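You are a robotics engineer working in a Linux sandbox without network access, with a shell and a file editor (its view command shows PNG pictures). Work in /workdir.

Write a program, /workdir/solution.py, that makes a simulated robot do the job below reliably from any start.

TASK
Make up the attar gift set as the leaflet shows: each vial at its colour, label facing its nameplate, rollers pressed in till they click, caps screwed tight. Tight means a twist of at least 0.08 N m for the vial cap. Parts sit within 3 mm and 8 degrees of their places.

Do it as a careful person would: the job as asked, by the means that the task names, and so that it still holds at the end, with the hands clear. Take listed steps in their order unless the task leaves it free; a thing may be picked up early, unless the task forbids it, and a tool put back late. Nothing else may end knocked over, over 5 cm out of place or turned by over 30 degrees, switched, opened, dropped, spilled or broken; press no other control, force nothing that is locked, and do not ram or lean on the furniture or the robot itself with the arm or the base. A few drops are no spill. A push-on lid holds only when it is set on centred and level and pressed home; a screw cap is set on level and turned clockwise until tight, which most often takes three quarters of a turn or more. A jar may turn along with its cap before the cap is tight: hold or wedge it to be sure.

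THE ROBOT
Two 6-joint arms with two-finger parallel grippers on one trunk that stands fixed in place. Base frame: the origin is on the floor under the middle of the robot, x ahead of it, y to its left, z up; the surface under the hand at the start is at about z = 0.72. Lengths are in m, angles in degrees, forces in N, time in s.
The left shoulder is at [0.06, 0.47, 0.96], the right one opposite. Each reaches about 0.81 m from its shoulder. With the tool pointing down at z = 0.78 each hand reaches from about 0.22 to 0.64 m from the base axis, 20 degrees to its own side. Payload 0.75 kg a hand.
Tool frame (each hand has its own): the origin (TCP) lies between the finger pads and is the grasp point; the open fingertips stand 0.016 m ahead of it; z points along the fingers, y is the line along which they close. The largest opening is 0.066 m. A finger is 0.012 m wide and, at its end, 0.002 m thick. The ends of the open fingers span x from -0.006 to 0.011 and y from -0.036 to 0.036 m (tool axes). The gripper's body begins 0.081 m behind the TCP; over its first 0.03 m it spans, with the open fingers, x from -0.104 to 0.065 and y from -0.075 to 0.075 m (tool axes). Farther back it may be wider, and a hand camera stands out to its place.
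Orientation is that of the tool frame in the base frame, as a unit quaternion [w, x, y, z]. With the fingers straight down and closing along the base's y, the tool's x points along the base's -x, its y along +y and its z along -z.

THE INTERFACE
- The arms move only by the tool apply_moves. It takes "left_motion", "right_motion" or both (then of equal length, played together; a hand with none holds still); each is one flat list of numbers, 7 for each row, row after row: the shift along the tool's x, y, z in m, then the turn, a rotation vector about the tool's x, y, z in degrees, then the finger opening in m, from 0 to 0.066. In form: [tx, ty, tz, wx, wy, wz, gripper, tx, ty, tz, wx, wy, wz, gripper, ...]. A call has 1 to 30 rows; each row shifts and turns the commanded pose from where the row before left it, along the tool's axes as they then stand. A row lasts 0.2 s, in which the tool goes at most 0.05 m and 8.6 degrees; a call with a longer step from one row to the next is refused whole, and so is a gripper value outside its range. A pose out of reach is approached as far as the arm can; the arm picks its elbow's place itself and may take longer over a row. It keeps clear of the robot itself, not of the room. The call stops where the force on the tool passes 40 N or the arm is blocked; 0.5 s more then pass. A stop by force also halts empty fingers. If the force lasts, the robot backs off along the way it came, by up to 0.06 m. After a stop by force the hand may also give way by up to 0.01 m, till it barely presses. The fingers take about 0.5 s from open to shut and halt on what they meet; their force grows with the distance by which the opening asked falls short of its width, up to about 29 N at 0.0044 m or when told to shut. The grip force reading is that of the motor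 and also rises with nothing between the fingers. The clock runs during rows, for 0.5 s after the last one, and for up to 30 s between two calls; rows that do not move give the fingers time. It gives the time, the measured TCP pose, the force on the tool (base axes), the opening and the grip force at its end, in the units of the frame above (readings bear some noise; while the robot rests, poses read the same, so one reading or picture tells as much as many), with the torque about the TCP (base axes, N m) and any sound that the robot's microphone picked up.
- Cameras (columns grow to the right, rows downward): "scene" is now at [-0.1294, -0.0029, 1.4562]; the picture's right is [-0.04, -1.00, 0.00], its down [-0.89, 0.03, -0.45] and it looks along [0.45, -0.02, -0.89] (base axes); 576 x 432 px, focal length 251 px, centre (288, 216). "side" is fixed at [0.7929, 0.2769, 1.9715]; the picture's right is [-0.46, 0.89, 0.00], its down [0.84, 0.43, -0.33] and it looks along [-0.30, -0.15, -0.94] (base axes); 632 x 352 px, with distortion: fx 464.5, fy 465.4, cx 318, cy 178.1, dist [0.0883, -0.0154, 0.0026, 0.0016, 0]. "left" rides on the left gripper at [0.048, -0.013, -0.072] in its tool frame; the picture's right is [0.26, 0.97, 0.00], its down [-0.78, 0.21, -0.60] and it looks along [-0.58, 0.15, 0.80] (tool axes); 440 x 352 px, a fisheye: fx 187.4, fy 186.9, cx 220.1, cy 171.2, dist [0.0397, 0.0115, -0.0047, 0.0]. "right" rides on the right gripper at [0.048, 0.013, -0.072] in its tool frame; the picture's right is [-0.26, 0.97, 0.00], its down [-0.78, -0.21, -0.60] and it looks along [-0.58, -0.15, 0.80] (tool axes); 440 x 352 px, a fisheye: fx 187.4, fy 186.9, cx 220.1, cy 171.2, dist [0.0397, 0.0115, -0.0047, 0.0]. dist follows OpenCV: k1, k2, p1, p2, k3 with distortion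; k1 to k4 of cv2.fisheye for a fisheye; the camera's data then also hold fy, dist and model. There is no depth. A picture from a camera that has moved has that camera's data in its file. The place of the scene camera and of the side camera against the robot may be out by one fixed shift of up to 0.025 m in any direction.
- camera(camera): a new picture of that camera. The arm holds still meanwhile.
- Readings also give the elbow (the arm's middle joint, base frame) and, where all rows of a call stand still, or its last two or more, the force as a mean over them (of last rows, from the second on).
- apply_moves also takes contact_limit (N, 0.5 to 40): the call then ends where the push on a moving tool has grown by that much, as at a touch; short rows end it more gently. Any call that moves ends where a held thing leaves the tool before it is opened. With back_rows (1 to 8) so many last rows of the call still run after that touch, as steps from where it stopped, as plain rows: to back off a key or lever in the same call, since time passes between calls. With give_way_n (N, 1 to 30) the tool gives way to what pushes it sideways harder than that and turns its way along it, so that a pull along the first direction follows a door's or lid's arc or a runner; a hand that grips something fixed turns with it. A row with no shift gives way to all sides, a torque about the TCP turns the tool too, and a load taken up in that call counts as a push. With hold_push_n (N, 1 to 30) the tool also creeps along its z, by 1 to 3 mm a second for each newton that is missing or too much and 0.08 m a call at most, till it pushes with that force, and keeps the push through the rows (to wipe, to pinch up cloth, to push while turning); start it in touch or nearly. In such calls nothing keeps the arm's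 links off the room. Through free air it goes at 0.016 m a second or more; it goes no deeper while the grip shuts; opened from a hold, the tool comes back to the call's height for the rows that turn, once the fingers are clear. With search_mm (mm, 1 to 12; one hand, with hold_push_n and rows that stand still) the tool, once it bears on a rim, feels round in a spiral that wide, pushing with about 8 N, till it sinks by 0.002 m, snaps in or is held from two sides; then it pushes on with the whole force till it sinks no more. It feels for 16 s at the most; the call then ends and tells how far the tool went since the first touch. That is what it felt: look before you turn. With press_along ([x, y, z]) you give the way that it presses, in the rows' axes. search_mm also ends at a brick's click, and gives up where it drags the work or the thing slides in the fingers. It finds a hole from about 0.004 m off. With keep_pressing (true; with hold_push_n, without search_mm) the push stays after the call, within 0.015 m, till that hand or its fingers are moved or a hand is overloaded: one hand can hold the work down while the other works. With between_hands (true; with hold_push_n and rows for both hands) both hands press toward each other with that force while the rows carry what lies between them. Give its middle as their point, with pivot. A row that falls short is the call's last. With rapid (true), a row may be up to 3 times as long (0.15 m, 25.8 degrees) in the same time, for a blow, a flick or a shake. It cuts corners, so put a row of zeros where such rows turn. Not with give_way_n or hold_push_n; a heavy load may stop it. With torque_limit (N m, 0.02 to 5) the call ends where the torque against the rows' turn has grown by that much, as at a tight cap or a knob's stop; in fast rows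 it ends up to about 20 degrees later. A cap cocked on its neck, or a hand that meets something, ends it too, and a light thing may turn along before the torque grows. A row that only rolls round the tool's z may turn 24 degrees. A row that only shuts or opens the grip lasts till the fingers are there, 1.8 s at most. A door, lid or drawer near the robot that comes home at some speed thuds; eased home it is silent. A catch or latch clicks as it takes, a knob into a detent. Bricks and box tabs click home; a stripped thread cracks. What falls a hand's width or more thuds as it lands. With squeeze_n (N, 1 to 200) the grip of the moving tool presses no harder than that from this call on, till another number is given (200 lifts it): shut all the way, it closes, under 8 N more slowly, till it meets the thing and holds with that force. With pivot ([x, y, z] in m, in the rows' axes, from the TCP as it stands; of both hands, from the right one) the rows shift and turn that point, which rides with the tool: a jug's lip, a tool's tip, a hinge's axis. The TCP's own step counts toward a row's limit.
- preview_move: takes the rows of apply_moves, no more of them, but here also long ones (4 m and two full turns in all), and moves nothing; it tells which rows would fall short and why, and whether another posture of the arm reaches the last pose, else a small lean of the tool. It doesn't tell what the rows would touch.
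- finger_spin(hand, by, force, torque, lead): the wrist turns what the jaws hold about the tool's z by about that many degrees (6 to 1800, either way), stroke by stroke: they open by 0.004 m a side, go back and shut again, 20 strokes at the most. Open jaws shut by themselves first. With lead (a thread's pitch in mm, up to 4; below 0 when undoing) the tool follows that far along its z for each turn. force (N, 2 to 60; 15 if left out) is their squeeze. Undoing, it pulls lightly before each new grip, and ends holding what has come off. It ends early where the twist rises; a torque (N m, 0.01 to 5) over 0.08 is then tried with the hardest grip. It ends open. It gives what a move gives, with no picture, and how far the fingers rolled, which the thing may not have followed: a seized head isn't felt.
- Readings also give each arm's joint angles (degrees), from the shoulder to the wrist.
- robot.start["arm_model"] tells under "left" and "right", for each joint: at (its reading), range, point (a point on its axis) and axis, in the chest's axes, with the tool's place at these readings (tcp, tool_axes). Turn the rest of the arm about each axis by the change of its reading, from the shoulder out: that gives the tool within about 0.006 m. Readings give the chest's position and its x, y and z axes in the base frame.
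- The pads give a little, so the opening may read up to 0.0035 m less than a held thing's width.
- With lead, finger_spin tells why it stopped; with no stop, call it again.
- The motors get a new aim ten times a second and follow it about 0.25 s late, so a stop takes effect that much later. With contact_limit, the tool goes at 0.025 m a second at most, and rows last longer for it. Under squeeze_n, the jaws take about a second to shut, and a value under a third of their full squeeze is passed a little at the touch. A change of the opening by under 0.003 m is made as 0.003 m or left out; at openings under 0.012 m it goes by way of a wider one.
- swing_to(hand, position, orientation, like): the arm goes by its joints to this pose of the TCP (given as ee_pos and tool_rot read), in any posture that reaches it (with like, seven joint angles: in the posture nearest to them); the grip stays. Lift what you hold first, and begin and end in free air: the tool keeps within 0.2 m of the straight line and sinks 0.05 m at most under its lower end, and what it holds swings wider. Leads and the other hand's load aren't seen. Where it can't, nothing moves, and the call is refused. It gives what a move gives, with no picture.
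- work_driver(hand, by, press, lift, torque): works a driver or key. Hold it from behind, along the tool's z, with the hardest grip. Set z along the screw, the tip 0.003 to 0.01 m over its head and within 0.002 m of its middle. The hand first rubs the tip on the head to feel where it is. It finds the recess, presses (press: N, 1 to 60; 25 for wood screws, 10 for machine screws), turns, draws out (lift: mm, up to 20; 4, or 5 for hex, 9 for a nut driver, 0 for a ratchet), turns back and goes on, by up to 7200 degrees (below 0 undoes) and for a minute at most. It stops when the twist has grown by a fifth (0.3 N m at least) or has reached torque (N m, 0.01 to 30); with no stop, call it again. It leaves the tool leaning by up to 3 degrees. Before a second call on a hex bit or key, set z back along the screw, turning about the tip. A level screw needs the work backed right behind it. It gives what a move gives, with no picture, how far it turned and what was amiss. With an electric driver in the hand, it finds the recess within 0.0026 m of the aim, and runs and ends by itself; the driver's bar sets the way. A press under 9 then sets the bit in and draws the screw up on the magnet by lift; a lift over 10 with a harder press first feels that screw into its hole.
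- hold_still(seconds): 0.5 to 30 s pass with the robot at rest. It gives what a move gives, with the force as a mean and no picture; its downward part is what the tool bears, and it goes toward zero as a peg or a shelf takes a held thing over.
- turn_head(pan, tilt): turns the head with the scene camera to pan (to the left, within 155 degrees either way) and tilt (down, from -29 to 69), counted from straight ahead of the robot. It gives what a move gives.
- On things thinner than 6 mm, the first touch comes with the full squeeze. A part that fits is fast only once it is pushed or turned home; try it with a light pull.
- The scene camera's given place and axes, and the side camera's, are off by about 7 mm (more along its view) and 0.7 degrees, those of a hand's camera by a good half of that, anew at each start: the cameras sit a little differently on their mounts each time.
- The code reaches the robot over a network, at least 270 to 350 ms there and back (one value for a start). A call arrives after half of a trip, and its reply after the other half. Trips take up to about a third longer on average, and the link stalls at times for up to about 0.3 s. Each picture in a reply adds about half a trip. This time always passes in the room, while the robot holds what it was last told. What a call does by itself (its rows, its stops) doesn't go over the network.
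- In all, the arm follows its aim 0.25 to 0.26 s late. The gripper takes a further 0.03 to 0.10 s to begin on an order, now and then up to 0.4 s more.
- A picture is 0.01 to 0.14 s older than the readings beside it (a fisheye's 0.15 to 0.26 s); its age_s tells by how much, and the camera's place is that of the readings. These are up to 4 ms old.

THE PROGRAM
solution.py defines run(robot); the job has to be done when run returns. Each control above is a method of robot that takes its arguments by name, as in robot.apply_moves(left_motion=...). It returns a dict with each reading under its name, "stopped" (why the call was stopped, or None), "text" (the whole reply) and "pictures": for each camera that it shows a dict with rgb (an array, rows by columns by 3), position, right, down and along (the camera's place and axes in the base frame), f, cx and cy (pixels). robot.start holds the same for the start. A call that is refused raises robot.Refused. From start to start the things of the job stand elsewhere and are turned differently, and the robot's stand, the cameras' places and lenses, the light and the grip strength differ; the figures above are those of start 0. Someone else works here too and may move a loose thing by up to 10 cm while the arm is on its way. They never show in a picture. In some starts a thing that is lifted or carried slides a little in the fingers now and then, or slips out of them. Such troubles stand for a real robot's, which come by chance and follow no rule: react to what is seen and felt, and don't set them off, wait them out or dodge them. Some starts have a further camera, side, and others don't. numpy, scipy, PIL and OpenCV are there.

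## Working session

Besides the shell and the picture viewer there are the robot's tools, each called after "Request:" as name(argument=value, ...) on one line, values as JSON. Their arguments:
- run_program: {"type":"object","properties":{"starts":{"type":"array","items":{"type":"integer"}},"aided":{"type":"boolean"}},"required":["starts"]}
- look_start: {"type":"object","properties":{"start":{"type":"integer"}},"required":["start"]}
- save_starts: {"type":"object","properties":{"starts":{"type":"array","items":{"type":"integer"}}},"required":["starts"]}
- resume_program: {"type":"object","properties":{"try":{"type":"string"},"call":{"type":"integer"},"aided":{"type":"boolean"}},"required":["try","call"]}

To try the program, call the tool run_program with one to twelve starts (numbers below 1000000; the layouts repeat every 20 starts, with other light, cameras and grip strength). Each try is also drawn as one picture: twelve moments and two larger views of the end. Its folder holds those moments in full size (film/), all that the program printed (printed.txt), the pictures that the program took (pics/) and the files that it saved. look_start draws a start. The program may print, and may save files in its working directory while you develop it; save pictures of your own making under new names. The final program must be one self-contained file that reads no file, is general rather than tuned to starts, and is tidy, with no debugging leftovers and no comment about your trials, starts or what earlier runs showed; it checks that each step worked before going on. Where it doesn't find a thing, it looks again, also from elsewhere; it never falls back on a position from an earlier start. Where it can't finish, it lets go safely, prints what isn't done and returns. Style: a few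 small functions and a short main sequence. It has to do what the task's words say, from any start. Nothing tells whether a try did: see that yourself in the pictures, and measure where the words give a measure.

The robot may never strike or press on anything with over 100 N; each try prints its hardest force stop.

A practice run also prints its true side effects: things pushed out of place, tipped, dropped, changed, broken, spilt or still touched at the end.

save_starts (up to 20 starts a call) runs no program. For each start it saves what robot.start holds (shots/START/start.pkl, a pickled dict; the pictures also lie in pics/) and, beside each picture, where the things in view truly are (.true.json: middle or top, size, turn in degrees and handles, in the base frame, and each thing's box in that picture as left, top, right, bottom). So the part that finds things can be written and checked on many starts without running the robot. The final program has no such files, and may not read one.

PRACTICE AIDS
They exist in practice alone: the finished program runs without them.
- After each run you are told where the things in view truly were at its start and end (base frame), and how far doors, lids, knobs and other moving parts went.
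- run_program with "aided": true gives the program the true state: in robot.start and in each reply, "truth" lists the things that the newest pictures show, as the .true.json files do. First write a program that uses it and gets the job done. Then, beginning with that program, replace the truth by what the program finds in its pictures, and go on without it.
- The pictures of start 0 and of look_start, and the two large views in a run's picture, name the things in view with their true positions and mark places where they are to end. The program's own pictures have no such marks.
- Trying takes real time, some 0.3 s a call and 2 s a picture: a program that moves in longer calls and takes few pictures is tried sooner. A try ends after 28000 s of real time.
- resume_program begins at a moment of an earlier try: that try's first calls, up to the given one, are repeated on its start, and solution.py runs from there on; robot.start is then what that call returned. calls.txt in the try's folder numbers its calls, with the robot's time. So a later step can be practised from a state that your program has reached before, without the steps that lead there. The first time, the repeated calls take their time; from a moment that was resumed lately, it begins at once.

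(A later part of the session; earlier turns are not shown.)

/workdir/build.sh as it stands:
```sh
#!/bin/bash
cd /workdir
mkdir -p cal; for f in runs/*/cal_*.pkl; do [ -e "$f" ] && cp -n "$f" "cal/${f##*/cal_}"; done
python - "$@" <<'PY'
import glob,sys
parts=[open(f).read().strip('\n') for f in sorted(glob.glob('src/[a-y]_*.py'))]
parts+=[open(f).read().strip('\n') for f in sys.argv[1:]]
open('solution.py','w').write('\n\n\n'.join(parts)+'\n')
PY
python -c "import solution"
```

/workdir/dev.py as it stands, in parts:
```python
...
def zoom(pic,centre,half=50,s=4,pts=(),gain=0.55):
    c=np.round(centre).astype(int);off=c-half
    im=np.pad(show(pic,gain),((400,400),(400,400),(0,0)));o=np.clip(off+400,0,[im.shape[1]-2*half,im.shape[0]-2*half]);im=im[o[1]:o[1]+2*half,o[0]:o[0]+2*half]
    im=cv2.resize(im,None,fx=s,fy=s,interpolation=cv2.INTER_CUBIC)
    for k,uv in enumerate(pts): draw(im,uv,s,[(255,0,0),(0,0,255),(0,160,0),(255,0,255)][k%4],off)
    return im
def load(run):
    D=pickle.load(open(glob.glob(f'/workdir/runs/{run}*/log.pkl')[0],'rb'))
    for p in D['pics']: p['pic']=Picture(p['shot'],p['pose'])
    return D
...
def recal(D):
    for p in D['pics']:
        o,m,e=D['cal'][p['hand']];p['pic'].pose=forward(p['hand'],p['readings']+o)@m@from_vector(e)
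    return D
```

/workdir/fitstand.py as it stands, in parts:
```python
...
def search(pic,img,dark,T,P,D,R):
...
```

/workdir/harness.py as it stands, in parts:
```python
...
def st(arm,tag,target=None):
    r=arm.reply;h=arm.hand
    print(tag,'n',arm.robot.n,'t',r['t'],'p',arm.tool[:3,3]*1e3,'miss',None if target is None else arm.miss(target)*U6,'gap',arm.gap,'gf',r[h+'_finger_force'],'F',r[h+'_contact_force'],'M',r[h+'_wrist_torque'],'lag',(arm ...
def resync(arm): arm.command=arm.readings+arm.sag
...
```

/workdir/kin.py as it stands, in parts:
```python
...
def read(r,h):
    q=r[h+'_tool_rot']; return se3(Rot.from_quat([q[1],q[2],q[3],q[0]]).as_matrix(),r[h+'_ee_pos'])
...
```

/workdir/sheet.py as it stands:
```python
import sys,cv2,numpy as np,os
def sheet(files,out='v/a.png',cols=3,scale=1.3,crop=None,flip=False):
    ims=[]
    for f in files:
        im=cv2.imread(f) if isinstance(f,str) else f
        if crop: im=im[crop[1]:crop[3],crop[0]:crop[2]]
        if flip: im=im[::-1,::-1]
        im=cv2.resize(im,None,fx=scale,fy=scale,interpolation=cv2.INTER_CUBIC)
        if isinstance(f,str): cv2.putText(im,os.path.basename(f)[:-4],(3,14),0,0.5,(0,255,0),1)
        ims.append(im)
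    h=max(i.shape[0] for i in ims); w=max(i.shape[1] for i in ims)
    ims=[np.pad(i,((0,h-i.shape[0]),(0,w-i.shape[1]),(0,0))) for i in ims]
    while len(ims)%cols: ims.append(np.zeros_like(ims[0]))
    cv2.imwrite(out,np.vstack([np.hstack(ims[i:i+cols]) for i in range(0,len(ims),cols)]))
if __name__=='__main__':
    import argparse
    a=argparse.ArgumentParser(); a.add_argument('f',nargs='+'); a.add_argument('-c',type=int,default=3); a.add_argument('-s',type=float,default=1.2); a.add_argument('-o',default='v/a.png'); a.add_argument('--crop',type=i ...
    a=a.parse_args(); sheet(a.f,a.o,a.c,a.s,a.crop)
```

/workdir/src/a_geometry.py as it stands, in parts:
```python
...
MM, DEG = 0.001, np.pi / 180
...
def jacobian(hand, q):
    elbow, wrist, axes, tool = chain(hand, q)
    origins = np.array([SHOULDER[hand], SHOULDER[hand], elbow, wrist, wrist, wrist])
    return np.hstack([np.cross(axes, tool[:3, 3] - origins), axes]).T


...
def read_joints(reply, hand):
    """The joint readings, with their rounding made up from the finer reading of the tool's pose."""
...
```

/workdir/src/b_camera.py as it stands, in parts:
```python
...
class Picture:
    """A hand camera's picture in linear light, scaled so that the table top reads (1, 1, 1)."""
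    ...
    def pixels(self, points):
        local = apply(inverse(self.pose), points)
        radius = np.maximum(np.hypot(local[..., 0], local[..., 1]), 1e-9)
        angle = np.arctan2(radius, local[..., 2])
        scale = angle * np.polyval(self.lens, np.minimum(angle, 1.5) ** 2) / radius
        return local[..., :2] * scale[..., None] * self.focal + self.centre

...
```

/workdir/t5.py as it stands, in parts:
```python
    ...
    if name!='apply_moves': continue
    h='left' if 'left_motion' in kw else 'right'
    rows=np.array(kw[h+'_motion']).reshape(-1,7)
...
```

Request:
run_program(starts=[0,1,2,3,5,6,7,9,12,15,16,19], aided=true)

```text
start 0: the program ran to its end; ended at 341 s after 149 calls; force stops 2, the hardest at 46 N; side effects: none; picture: runs/009_start0/film.png
truly, at the start (base frame, m): attar gift stand middle [0.485, 0.003, 0.732], turned 151.0 degrees; rose attar vial middle [0.527, -0.17, 0.75], turned 91.0 degrees; jasmine attar vial middle [0.567, -0.124, 0.75], turned 30.0 degrees; khus attar vial middle [0.291, -0.124, 0.75], turned -87.0 degrees; roller plug middle [0.428, 0.218, 0.727], turned -162.0 degrees; vial cap middle [0.281, 0.079, 0.731], turned 138.0 degrees; roller plug middle [0.479, 0.336, 0.727], turned -47.0 degrees; vial cap middle [0.38, 0.214, 0.731], turned 80.0 degrees; roller plug middle [0.3, 0.26, 0.727], turned -111.0 degrees; vial cap middle [0.446, 0.422, 0.731], turned -178.0 degrees; leaflet middle [0.751, 0.118, 0.853], turned -94.0 degrees
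truly, at the end (base frame, m): attar gift stand middle [0.485, 0.003, 0.732], turned 151.0 degrees; rose attar vial middle [0.527, -0.17, 0.75], turned 91.0 degrees; jasmine attar vial middle [0.567, -0.124, 0.75], turned 30.0 degrees; khus attar vial middle [0.291, -0.124, 0.75], turned -87.0 degrees; roller plug middle [0.428, 0.218, 0.727], turned -162.0 degrees; vial cap middle [0.281, 0.079, 0.731], turned 138.0 degrees; roller plug middle [0.479, 0.336, 0.727], turned -47.0 degrees; vial cap middle [0.38, 0.214, 0.731], turned 80.0 degrees; roller plug middle [0.3, 0.26, 0.727], turned -111.0 degrees; vial cap middle [0.446, 0.422, 0.731], turned -178.0 degrees; new dial middle [0.49, -0.49, 0.727], turned -90.0 degrees; knurled dome nut middle [0.42, -0.74, 0.784], turned -90.0 degrees; minute hand middle [0.44, -0.74, 0.774], turned -90.0 degrees; hour hand middle [0.432, -0.74, 0.765], turned -90.0 degrees; knurled ring nut middle [0.42, -0.74, 0.757], turned -90.0 degrees; stained dial middle [0.42, -0.74, 0.757], turned -90.0 degrees
red one ['stops so far: 2, the hardest at 46 N', 'stopped in row 4 (right hand): the force on the tool passed its limit at 40 N (the readings are from after the stop); the commanded pose is now the measured one']
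press (0, 0, -27) n 147 t 334.5 p [ 388.58 -223.77  736.54] miss [ 1.42  3.77  0.46  0.97 -0.73  0.34] gap 0.0 gf 0.0 F [-1.3, 0.6, -0.5] M [-0.07, 0.16, 0.0] lag [ 0.07  4.24  2.54 -0.77  0.01  0.37] sag [-0.06 -0.85  0.84 -1.26  0.04  1.04]
  [148 apply_moves] 338.4 None ['stops so far: 2, the hardest at 46 N']
  [149 apply_moves] 341.2 None ['stops so far: 2, the hardest at 46 N']

start 1: the program ran to its end; ended at 301 s after 122 calls; force stops 0; side effects: none; picture: runs/009_start1/film.png
truly, at the start (base frame, m): attar gift stand middle [0.475, 0.044, 0.732], turned -45.0 degrees; rose attar vial middle [0.51, -0.096, 0.75], turned -142.0 degrees; jasmine attar vial middle [0.462, -0.224, 0.75], turned -19.0 degrees; khus attar vial middle [0.478, -0.174, 0.75], turned 129.0 degrees; vial cap middle [0.272, 0.041, 0.731], turned 58.0 degrees; vial cap middle [0.306, 0.203, 0.731], turned 168.0 degrees; roller plug middle [0.372, 0.171, 0.727], turned 130.0 degrees; vial cap middle [0.368, 0.337, 0.731], turned 107.0 degrees
truly, at the end (base frame, m): attar gift stand middle [0.475, 0.044, 0.732], turned -45.0 degrees; rose attar vial middle [0.51, -0.096, 0.75], turned -142.0 degrees; jasmine attar vial middle [0.462, -0.224, 0.75], turned -19.0 degrees; khus attar vial middle [0.478, -0.174, 0.75], turned 129.0 degrees; roller plug middle [0.6, 0.071, 0.727], turned -115.0 degrees; vial cap middle [0.272, 0.041, 0.731], turned 58.0 degrees; roller plug middle [0.572, 0.205, 0.727], turned -78.0 degrees; vial cap middle [0.306, 0.203, 0.731], turned 168.0 degrees; roller plug middle [0.372, 0.171, 0.727], turned 130.0 degrees; vial cap middle [0.368, 0.337, 0.731], turned 107.0 degrees; new dial middle [0.49, -0.49, 0.727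], turned -90.0 degrees; knurled dome nut middle [0.42, -0.74, 0.784], turned -90.0 degrees; minute hand middle [0.439, -0.74, 0.774], turned -90.0 degrees; hour hand middle [0.432, -0.74, 0.765], turned -90.0 degrees; knurled ring nut middle [0.42, -0.74, 0.757], turned -90.0 degrees; stained dial middle [0.42, -0.74, 0.757], turned -90.0 degrees
[1.17 1.32 1.94 2.53 1.47 1.6  1.02 1.76 0.73 1.55 0.99 1.55 2.96 1.78 1.83 2.   1.78 3.8 ]
stand [471.83  40.45 744.     0.     0.   -44.26] calls 44
[ 0.24 -0.19  0.31 -1.4   0.21  0.55] [ 1.51 -3.31 -6.97  0.35  0.09  0.09]
[ 0.59  0.05  0.38 -2.69  0.81 -2.94] [-1.52  2.94  7.8   0.14 -0.01 -0.22]

start 2: the program ran to its end; ended at 286 s after 123 calls; force stops 0; side effects: none; picture: runs/009_start2/film.png
truly, at the start (base frame, m): attar gift stand middle [0.515, -0.023, 0.732], turned 20.0 degrees; rose attar vial middle [0.613, -0.146, 0.75], turned -65.0 degrees; jasmine attar vial middle [0.541, -0.142, 0.75], turned -63.0 degrees; khus attar vial middle [0.334, -0.106, 0.75], turned 146.0 degrees; roller plug middle [0.33, -0.003, 0.727], turned 86.0 degrees; vial cap middle [0.38, 0.089, 0.731], turned -49.0 degrees; roller plug middle [0.515, 0.103, 0.727], turned 74.0 degrees; vial cap middle [0.412, 0.213, 0.731], turned -153.0 degrees; roller plug middle [0.494, 0.246, 0.727], turned 146.0 degrees; vial cap middle [0.37, 0.142, 0.731], turned 70.0 degrees
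truly, at the end (base frame, m): attar gift stand middle [0.515, -0.023, 0.732], turned 20.0 degrees; rose attar vial middle [0.613, -0.146, 0.75], turned -65.0 degrees; jasmine attar vial middle [0.541, -0.142, 0.75], turned -63.0 degrees; khus attar vial middle [0.334, -0.106, 0.75], turned 146.0 degrees; roller plug middle [0.33, -0.003, 0.727], turned 86.0 degrees; vial cap middle [0.38, 0.089, 0.731], turned -49.0 degrees; roller plug middle [0.515, 0.103, 0.727], turned 74.0 degrees; vial cap middle [0.412, 0.213, 0.731], turned -153.0 degrees; roller plug middle [0.494, 0.246, 0.727], turned 146.0 degrees; vial cap middle [0.37, 0.142, 0.731], turned 70.0 degrees; new dial middle [0.54, -0.49, 0.727], turned -90.0 degrees; knurled dome nut middle [0.47, -0.74, 0.784], turned -90.0 degrees; minute hand middle [0.489, -0.74, 0.774], turned -90.0 degrees; hour hand middle [0.482, -0.74, 0.765], turned -90.0 degrees; knurled ring nut middle [0.47, -0.74, 0.757], turned -90.0 degrees; stained dial middle [0.47, -0.74, 0.757], turned -90.0 degrees
[1.34 1.71 1.21 1.39 1.68 0.64 2.25 0.93 4.66 1.46 1.39 2.19 1.64 1.81 1.46 0.97 0.81 1.1 ]
stand [517.52 -24.22 744.     0.     0.    19.91] calls 44
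[ 0.73  0.17 -0.83 -2.4   0.49 -0.18] [-1.9  -0.86 -1.66  0.03  0.08  0.08]
[-1.4  -0.46  0.58  2.96 -0.34  1.73] [ 2.8   1.42 -3.06  0.03 -0.23 -0.09]

start 3: the program ran to its end; ended at 342 s after 146 calls; force stops 2, the hardest at 55 N; side effects: none; picture: runs/009_start3/film.png
truly, at the start (base frame, m): attar gift stand middle [0.47, 0.03, 0.732], turned 16.0 degrees; rose attar vial middle [0.435, -0.089, 0.75], turned -83.0 degrees; jasmine attar vial middle [0.495, -0.101, 0.75], turned 66.0 degrees; khus attar vial middle [0.416, -0.165, 0.75], turned -28.0 degrees; roller plug middle [0.455, 0.365, 0.727], turned -12.0 degrees; vial cap middle [0.326, 0.075, 0.731], turned -139.0 degrees; roller plug middle [0.467, 0.265, 0.727], turned 134.0 degrees; vial cap middle [0.4, 0.196, 0.731], turned 109.0 degrees; roller plug middle [0.348, 0.274, 0.727], turned 137.0 degrees; vial cap middle [0.327, 0.204, 0.731], turned 90.0 degrees; knurled dome nut middle [0.42, -0.74, 0.784], turned -90.0 degrees; minute hand middle [0.44, -0.74, 0.774], turned -90.0 degrees; hour hand middle [0.432, -0.74, 0.765], turned -90.0 degrees; knurled ring nut middle [0.42, -0.74, 0.757], turned -90.0 degrees; stained dial middle [0.42, -0.74, 0.757], turned -90.0 degrees; onyx clock case middle [0.414, -0.74, 0.752], turned -90.0 degrees
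truly, at the end (base frame, m): attar gift stand middle [0.47, 0.03, 0.732], turned 16.0 degrees; rose attar vial middle [0.435, -0.089, 0.75], turned -83.0 degrees; jasmine attar vial middle [0.495, -0.101, 0.75], turned 66.0 degrees; khus attar vial middle [0.416, -0.165, 0.75], turned -28.0 degrees; roller plug middle [0.455, 0.365, 0.727], turned -12.0 degrees; vial cap middle [0.326, 0.075, 0.731], turned -139.0 degrees; roller plug middle [0.467, 0.265, 0.727], turned 134.0 degrees; vial cap middle [0.4, 0.196, 0.731], turned 109.0 degrees; roller plug middle [0.348, 0.274, 0.727], turned 137.0 degrees; vial cap middle [0.327, 0.204, 0.731], turned 90.0 degrees; new dial middle [0.49, -0.49, 0.727], turned -90.0 degrees; knurled dome nut middle [0.42, -0.74, 0.784], turned -90.0 degrees; minute hand middle [0.44, -0.74, 0.774], turned -90.0 degrees; hour hand middle [0.432, -0.74, 0.765], turned -90.0 degrees; knurled ring nut middle [0.42, -0.74, 0.757], turned -90.0 degrees; stained dial middle [0.42, -0.74, 0.757], turned -90.0 degrees
 one ['stops so far: 2, the hardest at 55 N', 'stopped in row 3 (right hand): the force on the tool passed its limit at 55 N (the readings are from after the stop); the commanded pose is now the measured one']
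press (0, 5, -25) n 144 t 334.8 p [ 266.9  -224.69  736.08] miss [ 3.1   4.69  0.92  1.23 -0.03 -1.64] gap 0.0 gf 0.0 F [-3.1, -2.2, 20.1] M [-0.08, 0.31, -0.06] lag [ 1.21  0.76 -0.15  4.65 -0.62 -0.91] sag [ 0.22 -1.68 -0.42  1.16  0.62 -0.66]
  [145 apply_moves] 338.7 None ['stops so far: 2, the hardest at 55 N']
  [146 apply_moves] 341.8 None ['stops so far: 2, the hardest at 55 N']

start 5: the program ran to its end; ended at 283 s after 122 calls; force stops 0; side effects: none; picture: runs/009_start5/film.png
truly, at the start (base frame, m): attar gift stand middle [0.519, 0.009, 0.732], turned 95.0 degrees; rose attar vial middle [0.502, -0.22, 0.75], turned -153.0 degrees; jasmine attar vial middle [0.563, -0.15, 0.75], turned 93.0 degrees; khus attar vial middle [0.369, -0.1, 0.75], turned -34.0 degrees; roller plug middle [0.307, 0.32, 0.727], turned -55.0 degrees; vial cap middle [0.468, 0.265, 0.731], turned 64.0 degrees; roller plug middle [0.604, 0.164, 0.727], turned -30.0 degrees; vial cap middle [0.457, 0.342, 0.731], turned -31.0 degrees; roller plug middle [0.523, 0.26, 0.727], turned -174.0 degrees; vial cap middle [0.6, 0.399, 0.731], turned 126.0 degrees; knurled dome nut middle [0.47, -0.69, 0.784], turned -90.0 degrees; minute hand middle [0.49, -0.69, 0.774], turned -90.0 degrees; hour hand middle [0.482, -0.69, 0.765], turned -90.0 degrees; knurled ring nut middle [0.47, -0.69, 0.757], turned -90.0 degrees; stained dial middle [0.47, -0.69, 0.757], turned -90.0 degrees; onyx clock case middle [0.464, -0.69, 0.752], turned -90.0 degrees
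truly, at the end (base frame, m): attar gift stand middle [0.519, 0.009, 0.732], turned 95.0 degrees; rose attar vial middle [0.502, -0.22, 0.75], turned -153.0 degrees; jasmine attar vial middle [0.563, -0.15, 0.75], turned 93.0 degrees; khus attar vial middle [0.369, -0.1, 0.75], turned -34.0 degrees; vial cap middle [0.468, 0.265, 0.731], turned 64.0 degrees; roller plug middle [0.604, 0.164, 0.727], turned -30.0 degrees; vial cap middle [0.457, 0.342, 0.731], turned -31.0 degrees; vial cap middle [0.6, 0.399, 0.731], turned 126.0 degrees; new dial middle [0.54, -0.44, 0.727], turned -90.0 degrees; knurled dome nut middle [0.47, -0.69, 0.784], turned -90.0 degrees; minute hand middle [0.49, -0.69, 0.774], turned -90.0 degrees; hour hand middle [0.482, -0.69, 0.765], turned -90.0 degrees; knurled ring nut middle [0.47, -0.69, 0.757], turned -90.0 degrees; stained dial middle [0.47, -0.69, 0.757], turned -90.0 degrees; onyx clock case middle [0.464, -0.69, 0.752], turned -90.0 degrees
[1.14 1.77 1.32 5.11 2.2  2.29 1.56 0.7  2.86 1.82 3.12 3.13 1.99 7.11 1.31 1.93 2.71 3.56]
stand [521.37  12.35 744.     0.     0.    94.92] calls 44
[ 0.95 -0.24  0.25 -1.61  0.34 -2.38] [-2.02  3.85  7.19  0.33  0.06 -0.11]
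[-0.03 -0.35  0.55  1.26 -2.   -0.4 ] [-1.2  -1.19 -1.11 -0.38  0.01 -0.  ]

start 6: the program ran to its end; ended at 332 s after 146 calls; force stops 2, the hardest at 52 N; side effects: none; picture: runs/009_start6/film.png
truly, at the start (base frame, m): attar gift stand middle [0.504, -0.091, 0.732], turned -27.0 degrees; rose attar vial middle [0.519, -0.312, 0.75], turned -47.0 degrees; jasmine attar vial middle [0.589, -0.197, 0.75], turned 29.0 degrees; khus attar vial middle [0.305, -0.122, 0.75], turned -130.0 degrees; roller plug middle [0.336, 0.087, 0.727], turned -84.0 degrees; vial cap middle [0.341, 0.142, 0.731], turned -57.0 degrees; roller plug middle [0.385, 0.208, 0.727], turned -104.0 degrees; vial cap middle [0.415, 0.153, 0.731], turned 71.0 degrees; roller plug middle [0.544, 0.008, 0.727], turned 31.0 degrees; vial cap middle [0.422, 0.278, 0.731], turned 176.0 degrees; leaflet middle [0.749, -0.07, 0.853], turned -99.0 degrees; new dial middle [0.49, -0.49, 0.727], turned -90.0 degrees
truly, at the end (base frame, m): attar gift stand middle [0.504, -0.091, 0.732], turned -27.0 degrees; rose attar vial middle [0.519, -0.312, 0.75], turned -47.0 degrees; jasmine attar vial middle [0.589, -0.197, 0.75], turned 29.0 degrees; khus attar vial middle [0.305, -0.122, 0.75], turned -130.0 degrees; roller plug middle [0.336, 0.087, 0.727], turned -84.0 degrees; vial cap middle [0.32, 0.193, 0.732], turned -159.0 degrees; roller plug middle [0.385, 0.208, 0.727], turned -104.0 degrees; vial cap middle [0.415, 0.153, 0.731], turned 71.0 degrees; roller plug middle [0.544, 0.008, 0.727], turned 31.0 degrees; vial cap middle [0.422, 0.278, 0.731], turned 176.0 degrees; new dial middle [0.49, -0.49, 0.727], turned -90.0 degrees; knurled dome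 nut middle [0.42, -0.74, 0.784], turned -90.0 degrees; minute hand middle [0.439, -0.74, 0.774], turned -90.0 degrees; hour hand middle [0.432, -0.74, 0.765], turned -90.0 degrees; knurled ring nut middle [0.42, -0.74, 0.757], turned -90.0 degrees; stained dial middle [0.42, -0.74, 0.757], turned -90.0 degrees
one ['stops so far: 2, the hardest at 52 N', 'stopped in row 4 (right hand): the force on the tool passed its limit at 52 N (the readings are from after the stop); the commanded pose is now the measured one']
press (0, 0, -27) n 144 t 325.3 p [ 368.22 -223.66  736.03] miss [ 1.78  3.66  0.97  0.34 -0.48 -0.08] gap 0.003 gf 9.9 F [-0.7, -1.2, 23.8] M [-0.09, 0.07, 0.03] lag [ 0.1   3.96  1.47 -1.5   0.27  1.34] sag [-0.09 -0.9  -0.09 -1.35  0.13  0.94]
  [145 apply_moves] 328.9 None ['stops so far: 2, the hardest at 52 N']
  [146 apply_moves] 332.0 None ['stops so far: 2, the hardest at 52 N']

start 7: the program ran to its end; ended at 291 s after 123 calls; force stops 0; side effects: none; picture: runs/009_start7/film.png
truly, at the start (base frame, m): attar gift stand middle [0.403, -0.008, 0.732], turned -180.0 degrees; rose attar vial middle [0.477, -0.293, 0.75], turned 173.0 degrees; jasmine attar vial middle [0.384, -0.173, 0.75], turned -121.0 degrees; khus attar vial middle [0.26, -0.127, 0.75], turned -56.0 degrees; roller plug middle [0.517, 0.098, 0.727], turned 145.0 degrees; vial cap middle [0.321, 0.139, 0.731], turned 136.0 degrees; roller plug middle [0.602, 0.213, 0.727], turned -107.0 degrees; vial cap middle [0.357, 0.078, 0.731], turned -29.0 degrees; roller plug middle [0.282, -0.001, 0.727], turned -122.0 degrees; vial cap middle [0.342, 0.284, 0.731], turned -42.0 degrees
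truly, at the end (base frame, m): attar gift stand middle [0.403, -0.008, 0.732], turned -180.0 degrees; rose attar vial middle [0.477, -0.293, 0.75], turned 173.0 degrees; jasmine attar vial middle [0.384, -0.173, 0.75], turned -121.0 degrees; khus attar vial middle [0.26, -0.127, 0.75], turned -56.0 degrees; roller plug middle [0.517, 0.098, 0.727], turned 145.0 degrees; vial cap middle [0.321, 0.139, 0.731], turned 136.0 degrees; roller plug middle [0.602, 0.213, 0.727], turned -107.0 degrees; vial cap middle [0.357, 0.078, 0.731], turned -29.0 degrees; roller plug middle [0.282, -0.001, 0.727], turned -122.0 degrees; vial cap middle [0.342, 0.284, 0.731], turned -42.0 degrees; new dial middle [0.49, -0.49, 0.727], turned -90.0 degrees; knurled dome nut middle [0.42, -0.74, 0.784], turned -90.0 degrees; minute hand middle [0.439, -0.74, 0.774], turned -90.0 degrees; hour hand middle [0.432, -0.74, 0.765], turned -90.0 degrees; knurled ring nut middle [0.42, -0.74, 0.757], turned -90.0 degrees; stained dial middle [0.42, -0.74, 0.757], turned -90.0 degrees
[1.7  2.02 0.86 2.61 1.67 0.47 1.83 3.49 3.03 1.79 3.81 1.5  1.11 1.16 1.71 2.06 2.34 0.86]
stand [ 399.02   -2.75  744.     -0.     -0.   -178.66] calls 44
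[ 0.73 -0.19  0.24  0.25  2.99  0.53] [1.82 2.51 0.89 0.09 0.01 0.02]
[ 1.36  0.03  0.05 -1.35 -1.31  2.14] [-0.99  1.45 -4.1  -0.21 -0.18  0.05]

start 9: the program ran to its end; ended at 331 s after 143 calls; force stops 2, the hardest at 48 N; side effects: none; picture: runs/009_start9/film.png
truly, at the start (base frame, m): attar gift stand middle [0.489, 0.013, 0.732], turned -86.0 degrees; rose attar vial middle [0.417, -0.181, 0.75], turned 142.0 degrees; jasmine attar vial middle [0.511, -0.17, 0.75], turned -44.0 degrees; khus attar vial middle [0.309, -0.157, 0.75], turned -20.0 degrees; roller plug middle [0.395, 0.138, 0.727], turned 102.0 degrees; vial cap middle [0.367, 0.057, 0.731], turned 4.0 degrees; roller plug middle [0.415, 0.22, 0.727], turned -123.0 degrees; vial cap middle [0.257, 0.138, 0.731], turned 104.0 degrees; roller plug middle [0.28, -0.045, 0.727], turned 39.0 degrees; vial cap middle [0.4, 0.317, 0.731], turned 41.0 degrees
truly, at the end (base frame, m): attar gift stand middle [0.489, 0.013, 0.732], turned -86.0 degrees; rose attar vial middle [0.417, -0.181, 0.75], turned 142.0 degrees; jasmine attar vial middle [0.511, -0.17, 0.75], turned -44.0 degrees; khus attar vial middle [0.309, -0.157, 0.75], turned -20.0 degrees; roller plug middle [0.395, 0.138, 0.727], turned 102.0 degrees; vial cap middle [0.367, 0.057, 0.731], turned 4.0 degrees; roller plug middle [0.415, 0.22, 0.727], turned -123.0 degrees; vial cap middle [0.257, 0.138, 0.731], turned 104.0 degrees; roller plug middle [0.28, -0.045, 0.727], turned 39.0 degrees; vial cap middle [0.4, 0.317, 0.731], turned 41.0 degrees; new dial middle [0.44, -0.49, 0.727], turned -90.0 degrees; knurled dome nut middle [0.37, -0.74, 0.784], turned -90.0 degrees; minute hand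 middle [0.39, -0.74, 0.774], turned -90.0 degrees; hour hand middle [0.382, -0.74, 0.765], turned -90.0 degrees; knurled ring nut middle [0.37, -0.74, 0.757], turned -90.0 degrees; stained dial middle [0.37, -0.74, 0.757], turned -90.0 degrees
ed one ['stops so far: 2, the hardest at 48 N', 'stopped in row 3 (right hand): the force on the tool passed its limit at 48 N (the readings are from after the stop); the commanded pose is now the measured one']
press (0, 0, -27) n 141 t 323.3 p [ 368.74 -102.33  736.12] miss [ 1.26  2.33  0.88  0.89 -0.63 -0.21] gap 0.0 gf 0.1 F [-0.9, -1.0, 0.1] M [-0.09, 0.05, 0.03] lag [ 0.51  4.45  3.4  -0.47 -1.04  0.57] sag [ 0.24 -1.35  0.84 -0.62 -0.43  0.28]
  [142 apply_moves] 326.9 None ['stops so far: 2, the hardest at 48 N']
  [143 apply_moves] 330.8 None ['stops so far: 2, the hardest at 48 N']

start 12: the program ran to its end; ended at 337 s after 147 calls; force stops 2, the hardest at 54 N; side effects: none; picture: runs/009_start12/film.png
truly, at the start (base frame, m): attar gift stand middle [0.503, 0.042, 0.732], turned 12.0 degrees; rose attar vial middle [0.454, -0.263, 0.75], turned -41.0 degrees; jasmine attar vial middle [0.496, -0.193, 0.75], turned 43.0 degrees; khus attar vial middle [0.49, -0.141, 0.75], turned 99.0 degrees; roller plug middle [0.267, 0.223, 0.727], turned 15.0 degrees; vial cap middle [0.308, 0.089, 0.731], turned 110.0 degrees; roller plug middle [0.361, -0.073, 0.727], turned -90.0 degrees; vial cap middle [0.328, 0.177, 0.731], turned -16.0 degrees; roller plug middle [0.487, 0.346, 0.727], turned 135.0 degrees; vial cap middle [0.342, 0.301, 0.731], turned 118.0 degrees
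truly, at the end (base frame, m): attar gift stand middle [0.503, 0.042, 0.732], turned 12.0 degrees; rose attar vial middle [0.454, -0.263, 0.75], turned -41.0 degrees; jasmine attar vial middle [0.496, -0.193, 0.75], turned 43.0 degrees; khus attar vial middle [0.49, -0.141, 0.75], turned 99.0 degrees; roller plug middle [0.267, 0.223, 0.727], turned 15.0 degrees; vial cap middle [0.308, 0.089, 0.731], turned 110.0 degrees; roller plug middle [0.361, -0.073, 0.727], turned -90.0 degrees; vial cap middle [0.328, 0.177, 0.731], turned -16.0 degrees; roller plug middle [0.487, 0.346, 0.727], turned 135.0 degrees; vial cap middle [0.342, 0.301, 0.731], turned 118.0 degrees; new dial middle [0.49, -0.49, 0.727], turned -90.0 degrees; knurled dome nut middle [0.42, -0.74, 0.784], turned -90.0 degrees; minute hand middle [0.439, -0.74, 0.774], turned -90.0 degrees; hour hand middle [0.432, -0.74, 0.765], turned -90.0 degrees; knurled ring nut middle [0.42, -0.74, 0.757], turned -90.0 degrees; stained dial middle [0.42, -0.74, 0.757], turned -90.0 degrees
ed one ['stops so far: 2, the hardest at 54 N', 'stopped in row 3 (right hand): the force on the tool passed its limit at 41 N (the readings are from after the stop); the commanded pose is now the measured one']
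press (0, 0, -27) n 145 t 330.9 p [ 267.78 -223.77  737.36] miss [ 2.22  3.77 -0.36  0.87 -0.61 -0.01] gap 0.0 gf 0.0 F [-1.0, -1.2, 1.1] M [-0.05, 0.13, 0.01] lag [ 0.05  3.15  1.11 -0.86  0.19  1.23] sag [-0.03 -0.78 -0.15 -0.7   0.5   0.74]
  [146 apply_moves] 334.2 None ['stops so far: 2, the hardest at 54 N']
  [147 apply_moves] 337.3 None ['stops so far: 2, the hardest at 54 N']

start 15: the program ran to its end; ended at 338 s after 144 calls; force stops 2, the hardest at 50 N; side effects: none; picture: runs/009_start15/film.png
truly, at the start (base frame, m): attar gift stand middle [0.435, -0.016, 0.732], turned -107.0 degrees; rose attar vial middle [0.406, -0.178, 0.75], turned 78.0 degrees; jasmine attar vial middle [0.567, -0.165, 0.75], turned 180.0 degrees; khus attar vial middle [0.343, -0.15, 0.75], turned -39.0 degrees; roller plug middle [0.572, -0.038, 0.727], turned -50.0 degrees; vial cap middle [0.374, 0.176, 0.731], turned -53.0 degrees; roller plug middle [0.537, 0.164, 0.727], turned 57.0 degrees; vial cap middle [0.372, 0.346, 0.731], turned -3.0 degrees; roller plug middle [0.561, 0.089, 0.727], turned 19.0 degrees; vial cap middle [0.465, 0.327, 0.731], turned -81.0 degrees; new dial middle [0.54, -0.44, 0.727], turned -90.0 degrees
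truly, at the end (base frame, m): attar gift stand middle [0.435, -0.016, 0.732], turned -107.0 degrees; rose attar vial middle [0.406, -0.178, 0.75], turned 78.0 degrees; jasmine attar vial middle [0.567, -0.165, 0.75], turned 180.0 degrees; khus attar vial middle [0.343, -0.15, 0.75], turned -39.0 degrees; roller plug middle [0.572, -0.038, 0.727], turned -50.0 degrees; vial cap middle [0.374, 0.176, 0.731], turned -53.0 degrees; roller plug middle [0.537, 0.164, 0.727], turned 57.0 degrees; vial cap middle [0.372, 0.346, 0.731], turned -3.0 degrees; roller plug middle [0.561, 0.089, 0.727], turned 19.0 degrees; vial cap middle [0.465, 0.327, 0.731], turned -81.0 degrees; new dial middle [0.54, -0.44, 0.727], turned -90.0 degrees; knurled dome nut middle [0.47, -0.69, 0.784], turned -90.0 degrees; hour hand middle [0.482, -0.69, 0.765], turned -90.0 degrees; knurled ring nut middle [0.47, -0.69, 0.757], turned -90.0 degrees; stained dial middle [0.47, -0.69, 0.757], turned -90.0 degrees; onyx clock case middle [0.464, -0.69, 0.752], turned -90.0 degrees
red one ['stops so far: 2, the hardest at 50 N', 'stopped in row 4 (right hand): the force on the tool passed its limit at 41 N (the readings are from after the stop); the commanded pose is now the measured one']
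press (0, 0, -27) n 142 t 330.4 p [ 270.01 -220.43  736.41] miss [-0.01  0.43  0.59  0.1  -0.1   0.17] gap 0.0 gf 0.1 F [0.4, -0.3, 1.0] M [-0.15, 0.08, 0.01] lag [ 0.34  3.2   1.79 -0.48  0.36  0.48] sag [ 0.2  -0.57  0.44 -0.14 -0.14  0.18]
  [143 apply_moves] 334.2 None ['stops so far: 2, the hardest at 50 N']
  [144 apply_moves] 338.1 None ['stops so far: 2, the hardest at 50 N']

start 16: the program ran to its end; ended at 294 s after 123 calls; force stops 0; side effects: none; picture: runs/009_start16/film.png
truly, at the start (base frame, m): attar gift stand middle [0.447, 0.012, 0.732], turned -91.0 degrees; rose attar vial middle [0.481, -0.28, 0.75], turned -7.0 degrees; jasmine attar vial middle [0.558, -0.109, 0.75], turned -43.0 degrees; khus attar vial middle [0.431, -0.141, 0.75], turned 34.0 degrees; roller plug middle [0.37, -0.059, 0.727], turned 133.0 degrees; vial cap middle [0.338, 0.062, 0.731], turned 37.0 degrees; roller plug middle [0.606, 0.377, 0.727], turned 158.0 degrees; vial cap middle [0.421, 0.152, 0.731], turned 148.0 degrees; roller plug middle [0.524, 0.056, 0.727], turned 137.0 degrees; vial cap middle [0.436, 0.306, 0.731], turned 31.0 degrees; leaflet middle [0.717, 0.007, 0.853], turned -89.0 degrees
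truly, at the end (base frame, m): attar gift stand middle [0.447, 0.012, 0.732], turned -91.0 degrees; rose attar vial middle [0.481, -0.28, 0.75], turned -7.0 degrees; jasmine attar vial middle [0.558, -0.109, 0.75], turned -43.0 degrees; khus attar vial middle [0.431, -0.141, 0.75], turned 34.0 degrees; roller plug middle [0.37, -0.059, 0.727], turned 133.0 degrees; vial cap middle [0.338, 0.062, 0.731], turned 37.0 degrees; roller plug middle [0.606, 0.377, 0.727], turned 158.0 degrees; vial cap middle [0.421, 0.152, 0.731], turned 148.0 degrees; roller plug middle [0.524, 0.056, 0.727], turned 137.0 degrees; vial cap middle [0.436, 0.306, 0.731], turned 31.0 degrees; new dial middle [0.49, -0.49, 0.727], turned -90.0 degrees; knurled dome nut middle [0.42, -0.74, 0.784], turned -90.0 degrees; minute hand middle [0.439, -0.74, 0.774], turned -90.0 degrees; hour hand middle [0.432, -0.74, 0.765], turned -90.0 degrees; knurled ring nut middle [0.42, -0.74, 0.757], turned -90.0 degrees; stained dial middle [0.42, -0.74, 0.757], turned -90.0 degrees
[2.26 2.88 2.08 1.45 1.65 1.51 1.23 1.84 1.77 3.6  1.16 2.09 2.39 1.52 1.64 1.49 5.41 1.48]
stand [445.37  10.91 744.    -0.    -0.   -91.29] calls 44
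[ 0.38 -0.1   0.11 -1.26  0.54  1.5 ] [-0.41 -1.52 -0.82  0.2  -0.04  0.09]
[ 0.01 -0.36  0.49 -0.06  0.18 -0.2 ] [ 1.33  0.13 -4.31 -0.28  0.25  0.15]

start 19: the program ran to its end; ended at 287 s after 123 calls; force stops 0; side effects: none; picture: runs/009_start19/film.png
truly, at the start (base frame, m): attar gift stand middle [0.418, -0.053, 0.732], turned 172.0 degrees; rose attar vial middle [0.384, -0.253, 0.75], turned -148.0 degrees; jasmine attar vial middle [0.585, -0.068, 0.75], turned -6.0 degrees; khus attar vial middle [0.302, -0.146, 0.75], turned 120.0 degrees; roller plug middle [0.281, 0.174, 0.727], turned -141.0 degrees; vial cap middle [0.395, 0.112, 0.731], turned -23.0 degrees; roller plug middle [0.441, 0.055, 0.727], turned -49.0 degrees; vial cap middle [0.395, 0.202, 0.731], turned 172.0 degrees; roller plug middle [0.564, 0.308, 0.727], turned -165.0 degrees; vial cap middle [0.411, 0.268, 0.731], turned -87.0 degrees; leaflet middle [0.756, -0.009, 0.853], turned -95.0 degrees
truly, at the end (base frame, m): attar gift stand middle [0.418, -0.053, 0.732], turned 172.0 degrees; rose attar vial middle [0.384, -0.253, 0.75], turned -148.0 degrees; jasmine attar vial middle [0.585, -0.068, 0.75], turned -6.0 degrees; khus attar vial middle [0.302, -0.146, 0.75], turned 120.0 degrees; roller plug middle [0.281, 0.174, 0.727], turned -141.0 degrees; vial cap middle [0.343, 0.12, 0.732], turned 85.0 degrees; roller plug middle [0.441, 0.055, 0.727], turned -49.0 degrees; vial cap middle [0.395, 0.202, 0.731], turned 172.0 degrees; roller plug middle [0.564, 0.308, 0.727], turned -165.0 degrees; vial cap middle [0.411, 0.268, 0.731], turned -87.0 degrees; new dial middle [0.49, -0.49, 0.727], turned -90.0 degrees; knurled dome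 nut middle [0.42, -0.74, 0.784], turned -90.0 degrees; minute hand middle [0.44, -0.74, 0.774], turned -90.0 degrees; hour hand middle [0.432, -0.74, 0.765], turned -90.0 degrees; knurled ring nut middle [0.42, -0.74, 0.757], turned -90.0 degrees; stained dial middle [0.42, -0.74, 0.757], turned -90.0 degrees
[0.92 1.22 1.9  1.61 1.26 2.59 2.25 1.19 0.73 1.35 2.04 2.44 0.93 2.63 1.18 0.86 0.97 1.1 ]
stand [422.08 -57.9  744.     0.     0.   172.29] calls 44
[ 1.16 -0.4   0.34 -3.8  -1.18 -0.85] [ 0.76 -0.43  0.28  0.16  0.15  0.03]
[-0.16  0.    0.11 -1.25 -0.08 -4.08] [ 3.62 -0.34 -8.95  0.01  0.23 -0.21]
```

```bash
cd /workdir && ./build.sh harness.py exp.py; cat > t9.py <<'E'
exec(open('dev.py').read())
import re
X=[];Y=[]
for s in (0,3,6,9,12,15):
    D=pickle.load(open(f'runs/009_start{s}/log.pkl','rb'));R={n:r for _,n,name,kw,r in D['log']};KW={n:kw for _,n,name,kw,r in D['log']}
    for l in open(f'runs/009_start{s}/out.txt'):
        if not l.startswith('press'): continue
        n=int(re.search(r' n (\d+)',l).group(1));r=R[n]
        if r['stopped']: continue
        h='left' if 'left_motion' in KW[n] else 'right'
        lag=np.array(re.search(r'lag \[(.*?)\]',l).group(1).split(),float)
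        q=read_joints(r,h);J=jacobian(h,q);tau=-J.T@np.r_[r[h+'_contact_force'],r[h+'_wrist_torque']]
        if 'start' in l: l0,t0=lag,tau
        X.append(lag-l0);Y.append(tau-t0)
        if s in(3,9): print(s,h[0],l[6:l.index(' n ')].ljust(14),re.search(r'miss \[.*?\]',l).group(0),'F',r[h+'_contact_force'],'lag',lag,'tau',tau)
X=np.array(X)*DEG;Y=np.array(Y)
print('K',(X*Y).sum(0)/(X*X).sum(0), 'r',[np.corrcoef(X[:,i],Y[:,i])[0,1].round(2) for i in range(6)])
E
python t9.py
```

```text
3 l start True/1   miss [ 0.14  0.06  0.64  0.32 -0.05  0.26] F [-0.8, 1.4, -0.8] lag [-0.06 -0.56  0.37 -1.32 -0.92  0.64] tau [-0.02 -0.83 -1.01 -0.06 -0.48 -0.02]
3 l (0, 0, -4)     miss [-0.55  1.69 -1.56  0.81  0.13  0.19] F [0.3, -1.2, 1.4] lag [-0.07  0.22  0.63 -1.11 -0.43  0.53] tau [ 0.19  0.89  0.85 -0.03  0.32 -0.04]
3 l (0, 0, -8)     miss [ 0.41  0.53  0.55  0.51 -0.06  0.21] F [1.3, -1.7, 9.6] lag [-0.05  0.68  0.87 -1.1  -0.44  0.54] tau [-0.12  4.08  2.5  -0.03  0.29  0.04]
3 l (0, 0, -14)    miss [ 0.38  0.52  0.73  0.47 -0.03  0.21] F [-0.9, -1.7, 20.4] lag [-0.03  1.76  1.3  -1.17 -0.44  0.64] tau [0.59 8.33 4.17 0.25 0.38 0.08]
3 l (0, 0, -20)    miss [ 0.4   0.59  0.66  0.59 -0.08  0.21] F [-0.3, -1.0, 33.9] lag [-0.07  2.91  1.65 -0.97 -0.34  0.44] tau [ 0.27 13.6   6.5   0.04  0.4   0.04]
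3 r start False/3  miss [-0.97  0.1  -0.34 -0.16  0.17  0.44] F [1.7, 2.5, -5.7] lag [ 0.3  -2.33 -0.44  1.34  0.92 -1.11] tau [-0.09 -1.06  0.72 -0.05  0.73 -0.01]
3 r (0, 0, -4)     miss [-0.07  0.28 -2.18 -0.19 -0.07 -0.16] F [2.2, 2.9, -1.6] lag [ 0.32 -1.71 -0.27  0.92  0.85 -0.11] tau [-0.12  0.34  1.52  0.03  0.79  0.06]
3 r (0, 0, -8)     miss [ 0.66  1.3  -1.39  0.   -0.16  0.42] F [1.7, 1.5, 2.0] lag [ 0.3  -1.18 -0.17  1.04  0.85 -0.81] tau [0.05 1.02 1.2  0.06 0.32 0.05]
3 r (0, 0, -14)    miss [ 3.    3.8   1.    0.46 -0.42  0.15] F [3.2, 1.7, 8.6] lag [ 0.21 -0.53 -0.16  1.24  0.94 -0.8 ] tau [0.38 3.52 2.76 0.11 0.68 0.06]
3 r (0, 0, -20)    miss [ 2.98  3.91  1.14  0.51 -0.4   0.15] F [0.9, 1.5, 24.4] lag [ 0.2   0.38  0.17  1.33  0.96 -0.9 ] tau [-0.06  8.55  4.46 -0.16  0.61 -0.02]
3 r (0, 0, -27)    miss [ 3.01  3.87  1.21  0.54 -0.36  0.04] F [0.4, 0.9, 34.3] lag [ 0.16  1.47  0.55  1.44  0.98 -0.92] tau [-0.08 11.46  5.34 -0.2   0.33 -0.01]
3 r (5, 0, -25)    miss [ 2.78  3.87  1.22  0.79 -0.03  0.  ] F [-11.6, -0.5, 35.7] lag [-1.73  0.8  -0.11  0.29 -0.02 -1.91] tau [-2.59  9.4   0.84 -1.17 -2.07 -0.21]
9 l start True/1   miss [-0.43  0.33  0.29 -0.12  0.02  0.03] F [-2.0, 2.8, 1.8] lag [ 0.12  0.4   0.37 -0.92 -0.36  0.72] tau [ 0.26  0.26 -0.79  0.04 -0.53 -0.  ]
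9 l (0, 0, -4)     miss [ 1.17 -1.39  1.62 -0.29 -0.57  0.14] F [-0.2, 1.0, 10.7] lag [ 0.01  1.01  0.51 -0.33 -0.27  0.12] tau [-0.11  4.94  2.09 -0.05 -0.12 -0.02]
9 l (0, 0, -8)     miss [ 1.11 -1.53  1.58 -0.34 -0.59  0.13] F [-0.5, 0.8, 15.3] lag [-0.    1.92  0.89 -0.34 -0.34  0.12] tau [ 0.03  7.23  3.22  0.05 -0.03  0.01]
9 l (0, 0, -14)    miss [ 0.93 -1.56  1.57 -0.5  -0.67  0.12] F [-1.9, 2.6, 28.1] lag [-0.02  3.19  1.62 -0.35 -0.64  0.12] tau [ 0.24 12.6   4.98  0.04 -0.71  0.02]
9 r start False/3  miss [ 0.02 -1.03 -0.92  0.07  0.07 -0.25] F [-1.5, -1.9, -0.8] lag [ 0.37 -1.24  0.85 -0.51 -0.33  0.46] tau [ 0.06 -0.82 -1.04 -0.03 -0.39 -0.03]
9 r (0, 0, -4)     miss [ 1.39  0.12 -1.26  0.44 -0.26 -0.27] F [-4.3, -4.2, 2.2] lag [ 0.33 -0.52  1.21 -0.52 -0.62  0.46] tau [-0.35 -0.13 -1.72 -0.05 -1.07  0.04]
9 r (0, 0, -8)     miss [ 1.92  0.83  1.03  0.63 -0.4  -0.29] F [0.3, -0.1, 5.1] lag [ 0.33  0.12  1.58 -0.5  -0.61  0.47] tau [ 0.15  2.43  1.15 -0.01 -0.04 -0.01]
9 r (0, 0, -14)    miss [ 1.81  0.79  1.15  0.72 -0.39 -0.36] F [0.3, -0.9, 21.6] lag [ 0.31  1.44  2.21 -0.4  -0.7   0.47] tau [ 0.34 10.2   4.62  0.18 -0.23  0.05]
9 r (0, 0, -20)    miss [ 1.79  0.71  1.28  0.91 -0.56 -0.34] F [-1.8, -3.3, 31.8] lag [ 0.31  2.67  3.05 -0.41 -1.11  0.45] tau [ 0.34 14.62  5.89  0.06 -0.69  0.01]
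K [ 68.39 207.23 247.23  15.44  69.84   3.11] r [np.float64(0.8), np.float64(0.97), np.float64(0.91), np.float64(0.45), np.float64(0.67), np.float64(0.43)]
```

```bash
cd /workdir && cat > t10.py <<'E'
exec(open('dev.py').read())
kind=sys.argv[1];ims=[]
for s in map(int,sys.argv[2:]):
    D=recal(load(f'009_start{s}/'[:-1]+'/' if 0 else f'009_start{s}'))if 0 else None
    D=pickle.load(open(f'runs/009_start{s}/log.pkl','rb'));parts,fix,stand=pickle.load(open(f'runs/009_start{s}/parts.pkl','rb'))
    for p in D['pics']:
        if p['tag'].startswith('close') and kind in p['tag']:
            t,c=parts[int(p['tag'].split()[1])];pic=Picture(p['shot'],p['pose'])
            h={'roller':22,'cap':30,'attar':44}[kind]
            im=cv2.resize(zoom(pic,pic.pixels(c),h,4,gain=.42),(176,176));cv2.putText(im,'%d %d'%(s,t['yaw']),(2,12),0,.4,(255,0,0));ims.append(im)
sheet(ims,'v/a.png',9,1)
E
python t10.py roller 0 1 2 3 5 6 7
```

```text
(no output)
```

View /workdir/v/a.png

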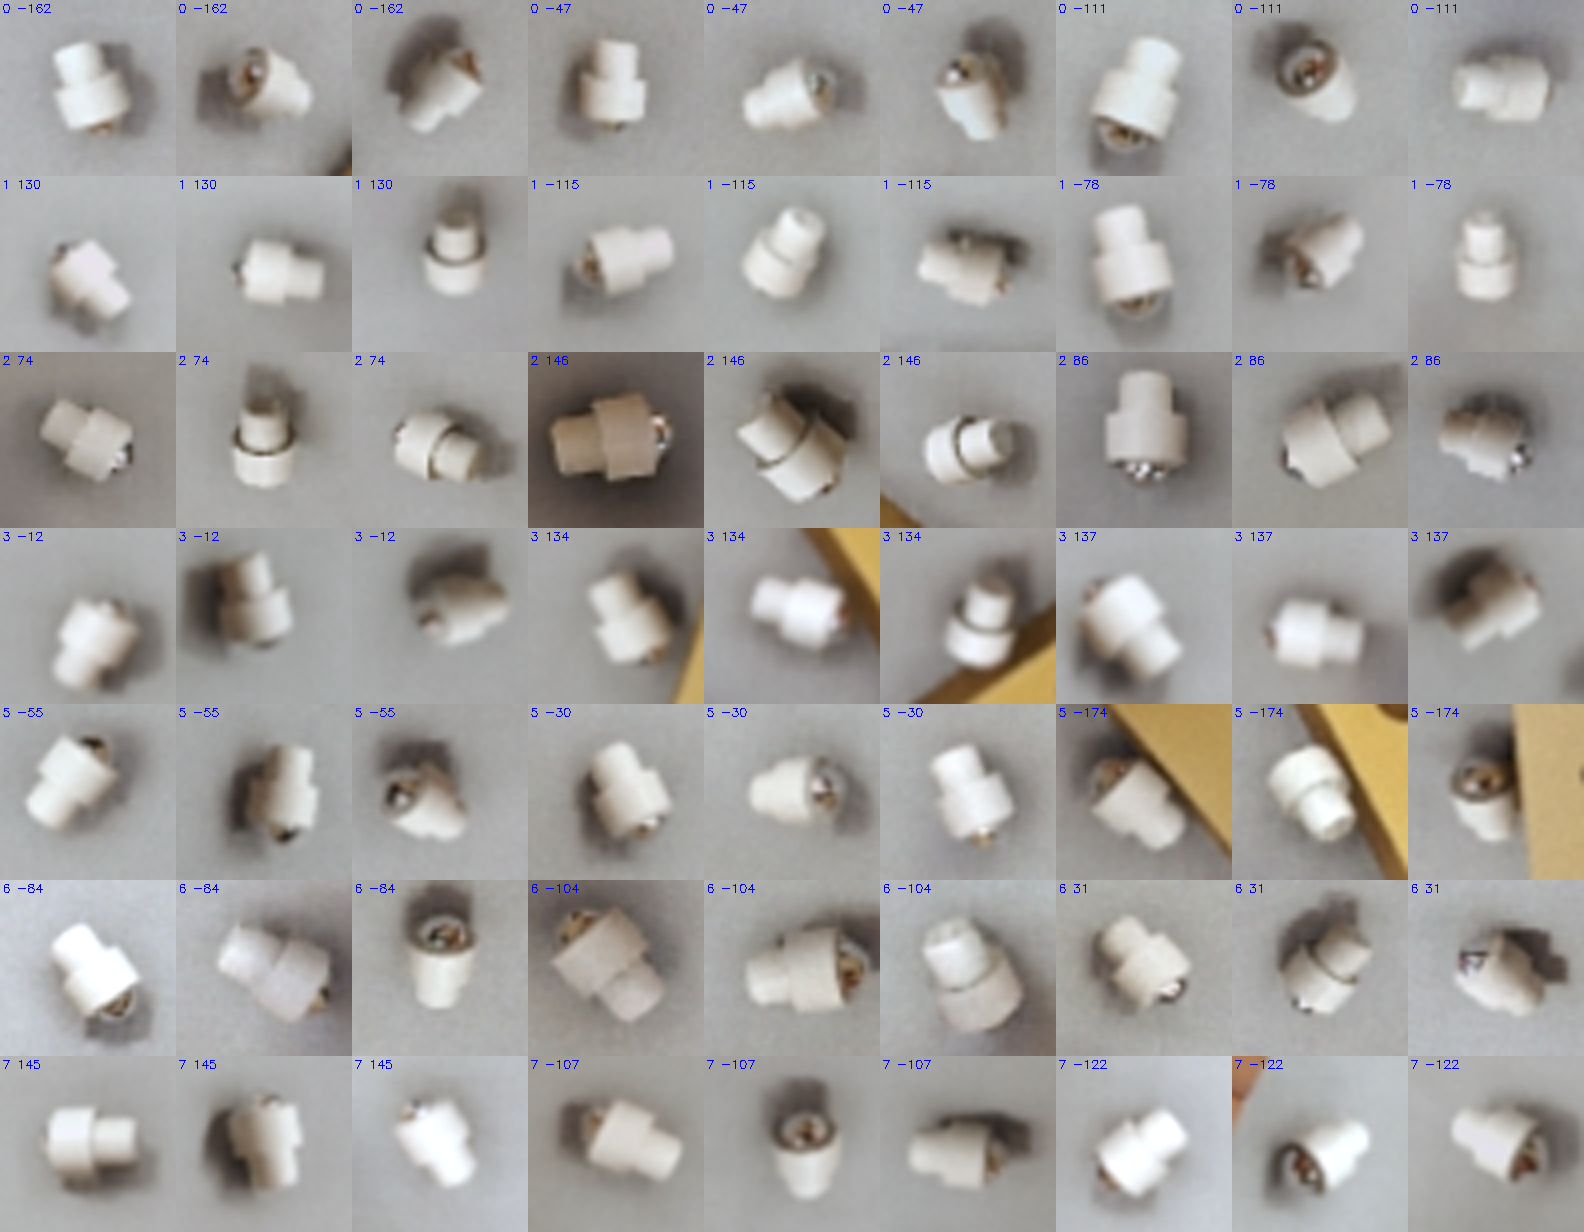

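```bash
cd /workdir && python t10.py cap 0 2 3 6 9 19 && cp v/a.png v/b.png && python t10.py attar 0 2 3 6 9 && python -c "
import cv2,numpy as np
a=cv2.imread('v/a.png');b=cv2.imread('v/b.png');cv2.imwrite('v/a.png',cv2.resize(np.vstack([b,a]),None,fx=.85,fy=.85,interpolation=cv2.INTER_AREA))"
```

```text
(no output)
```

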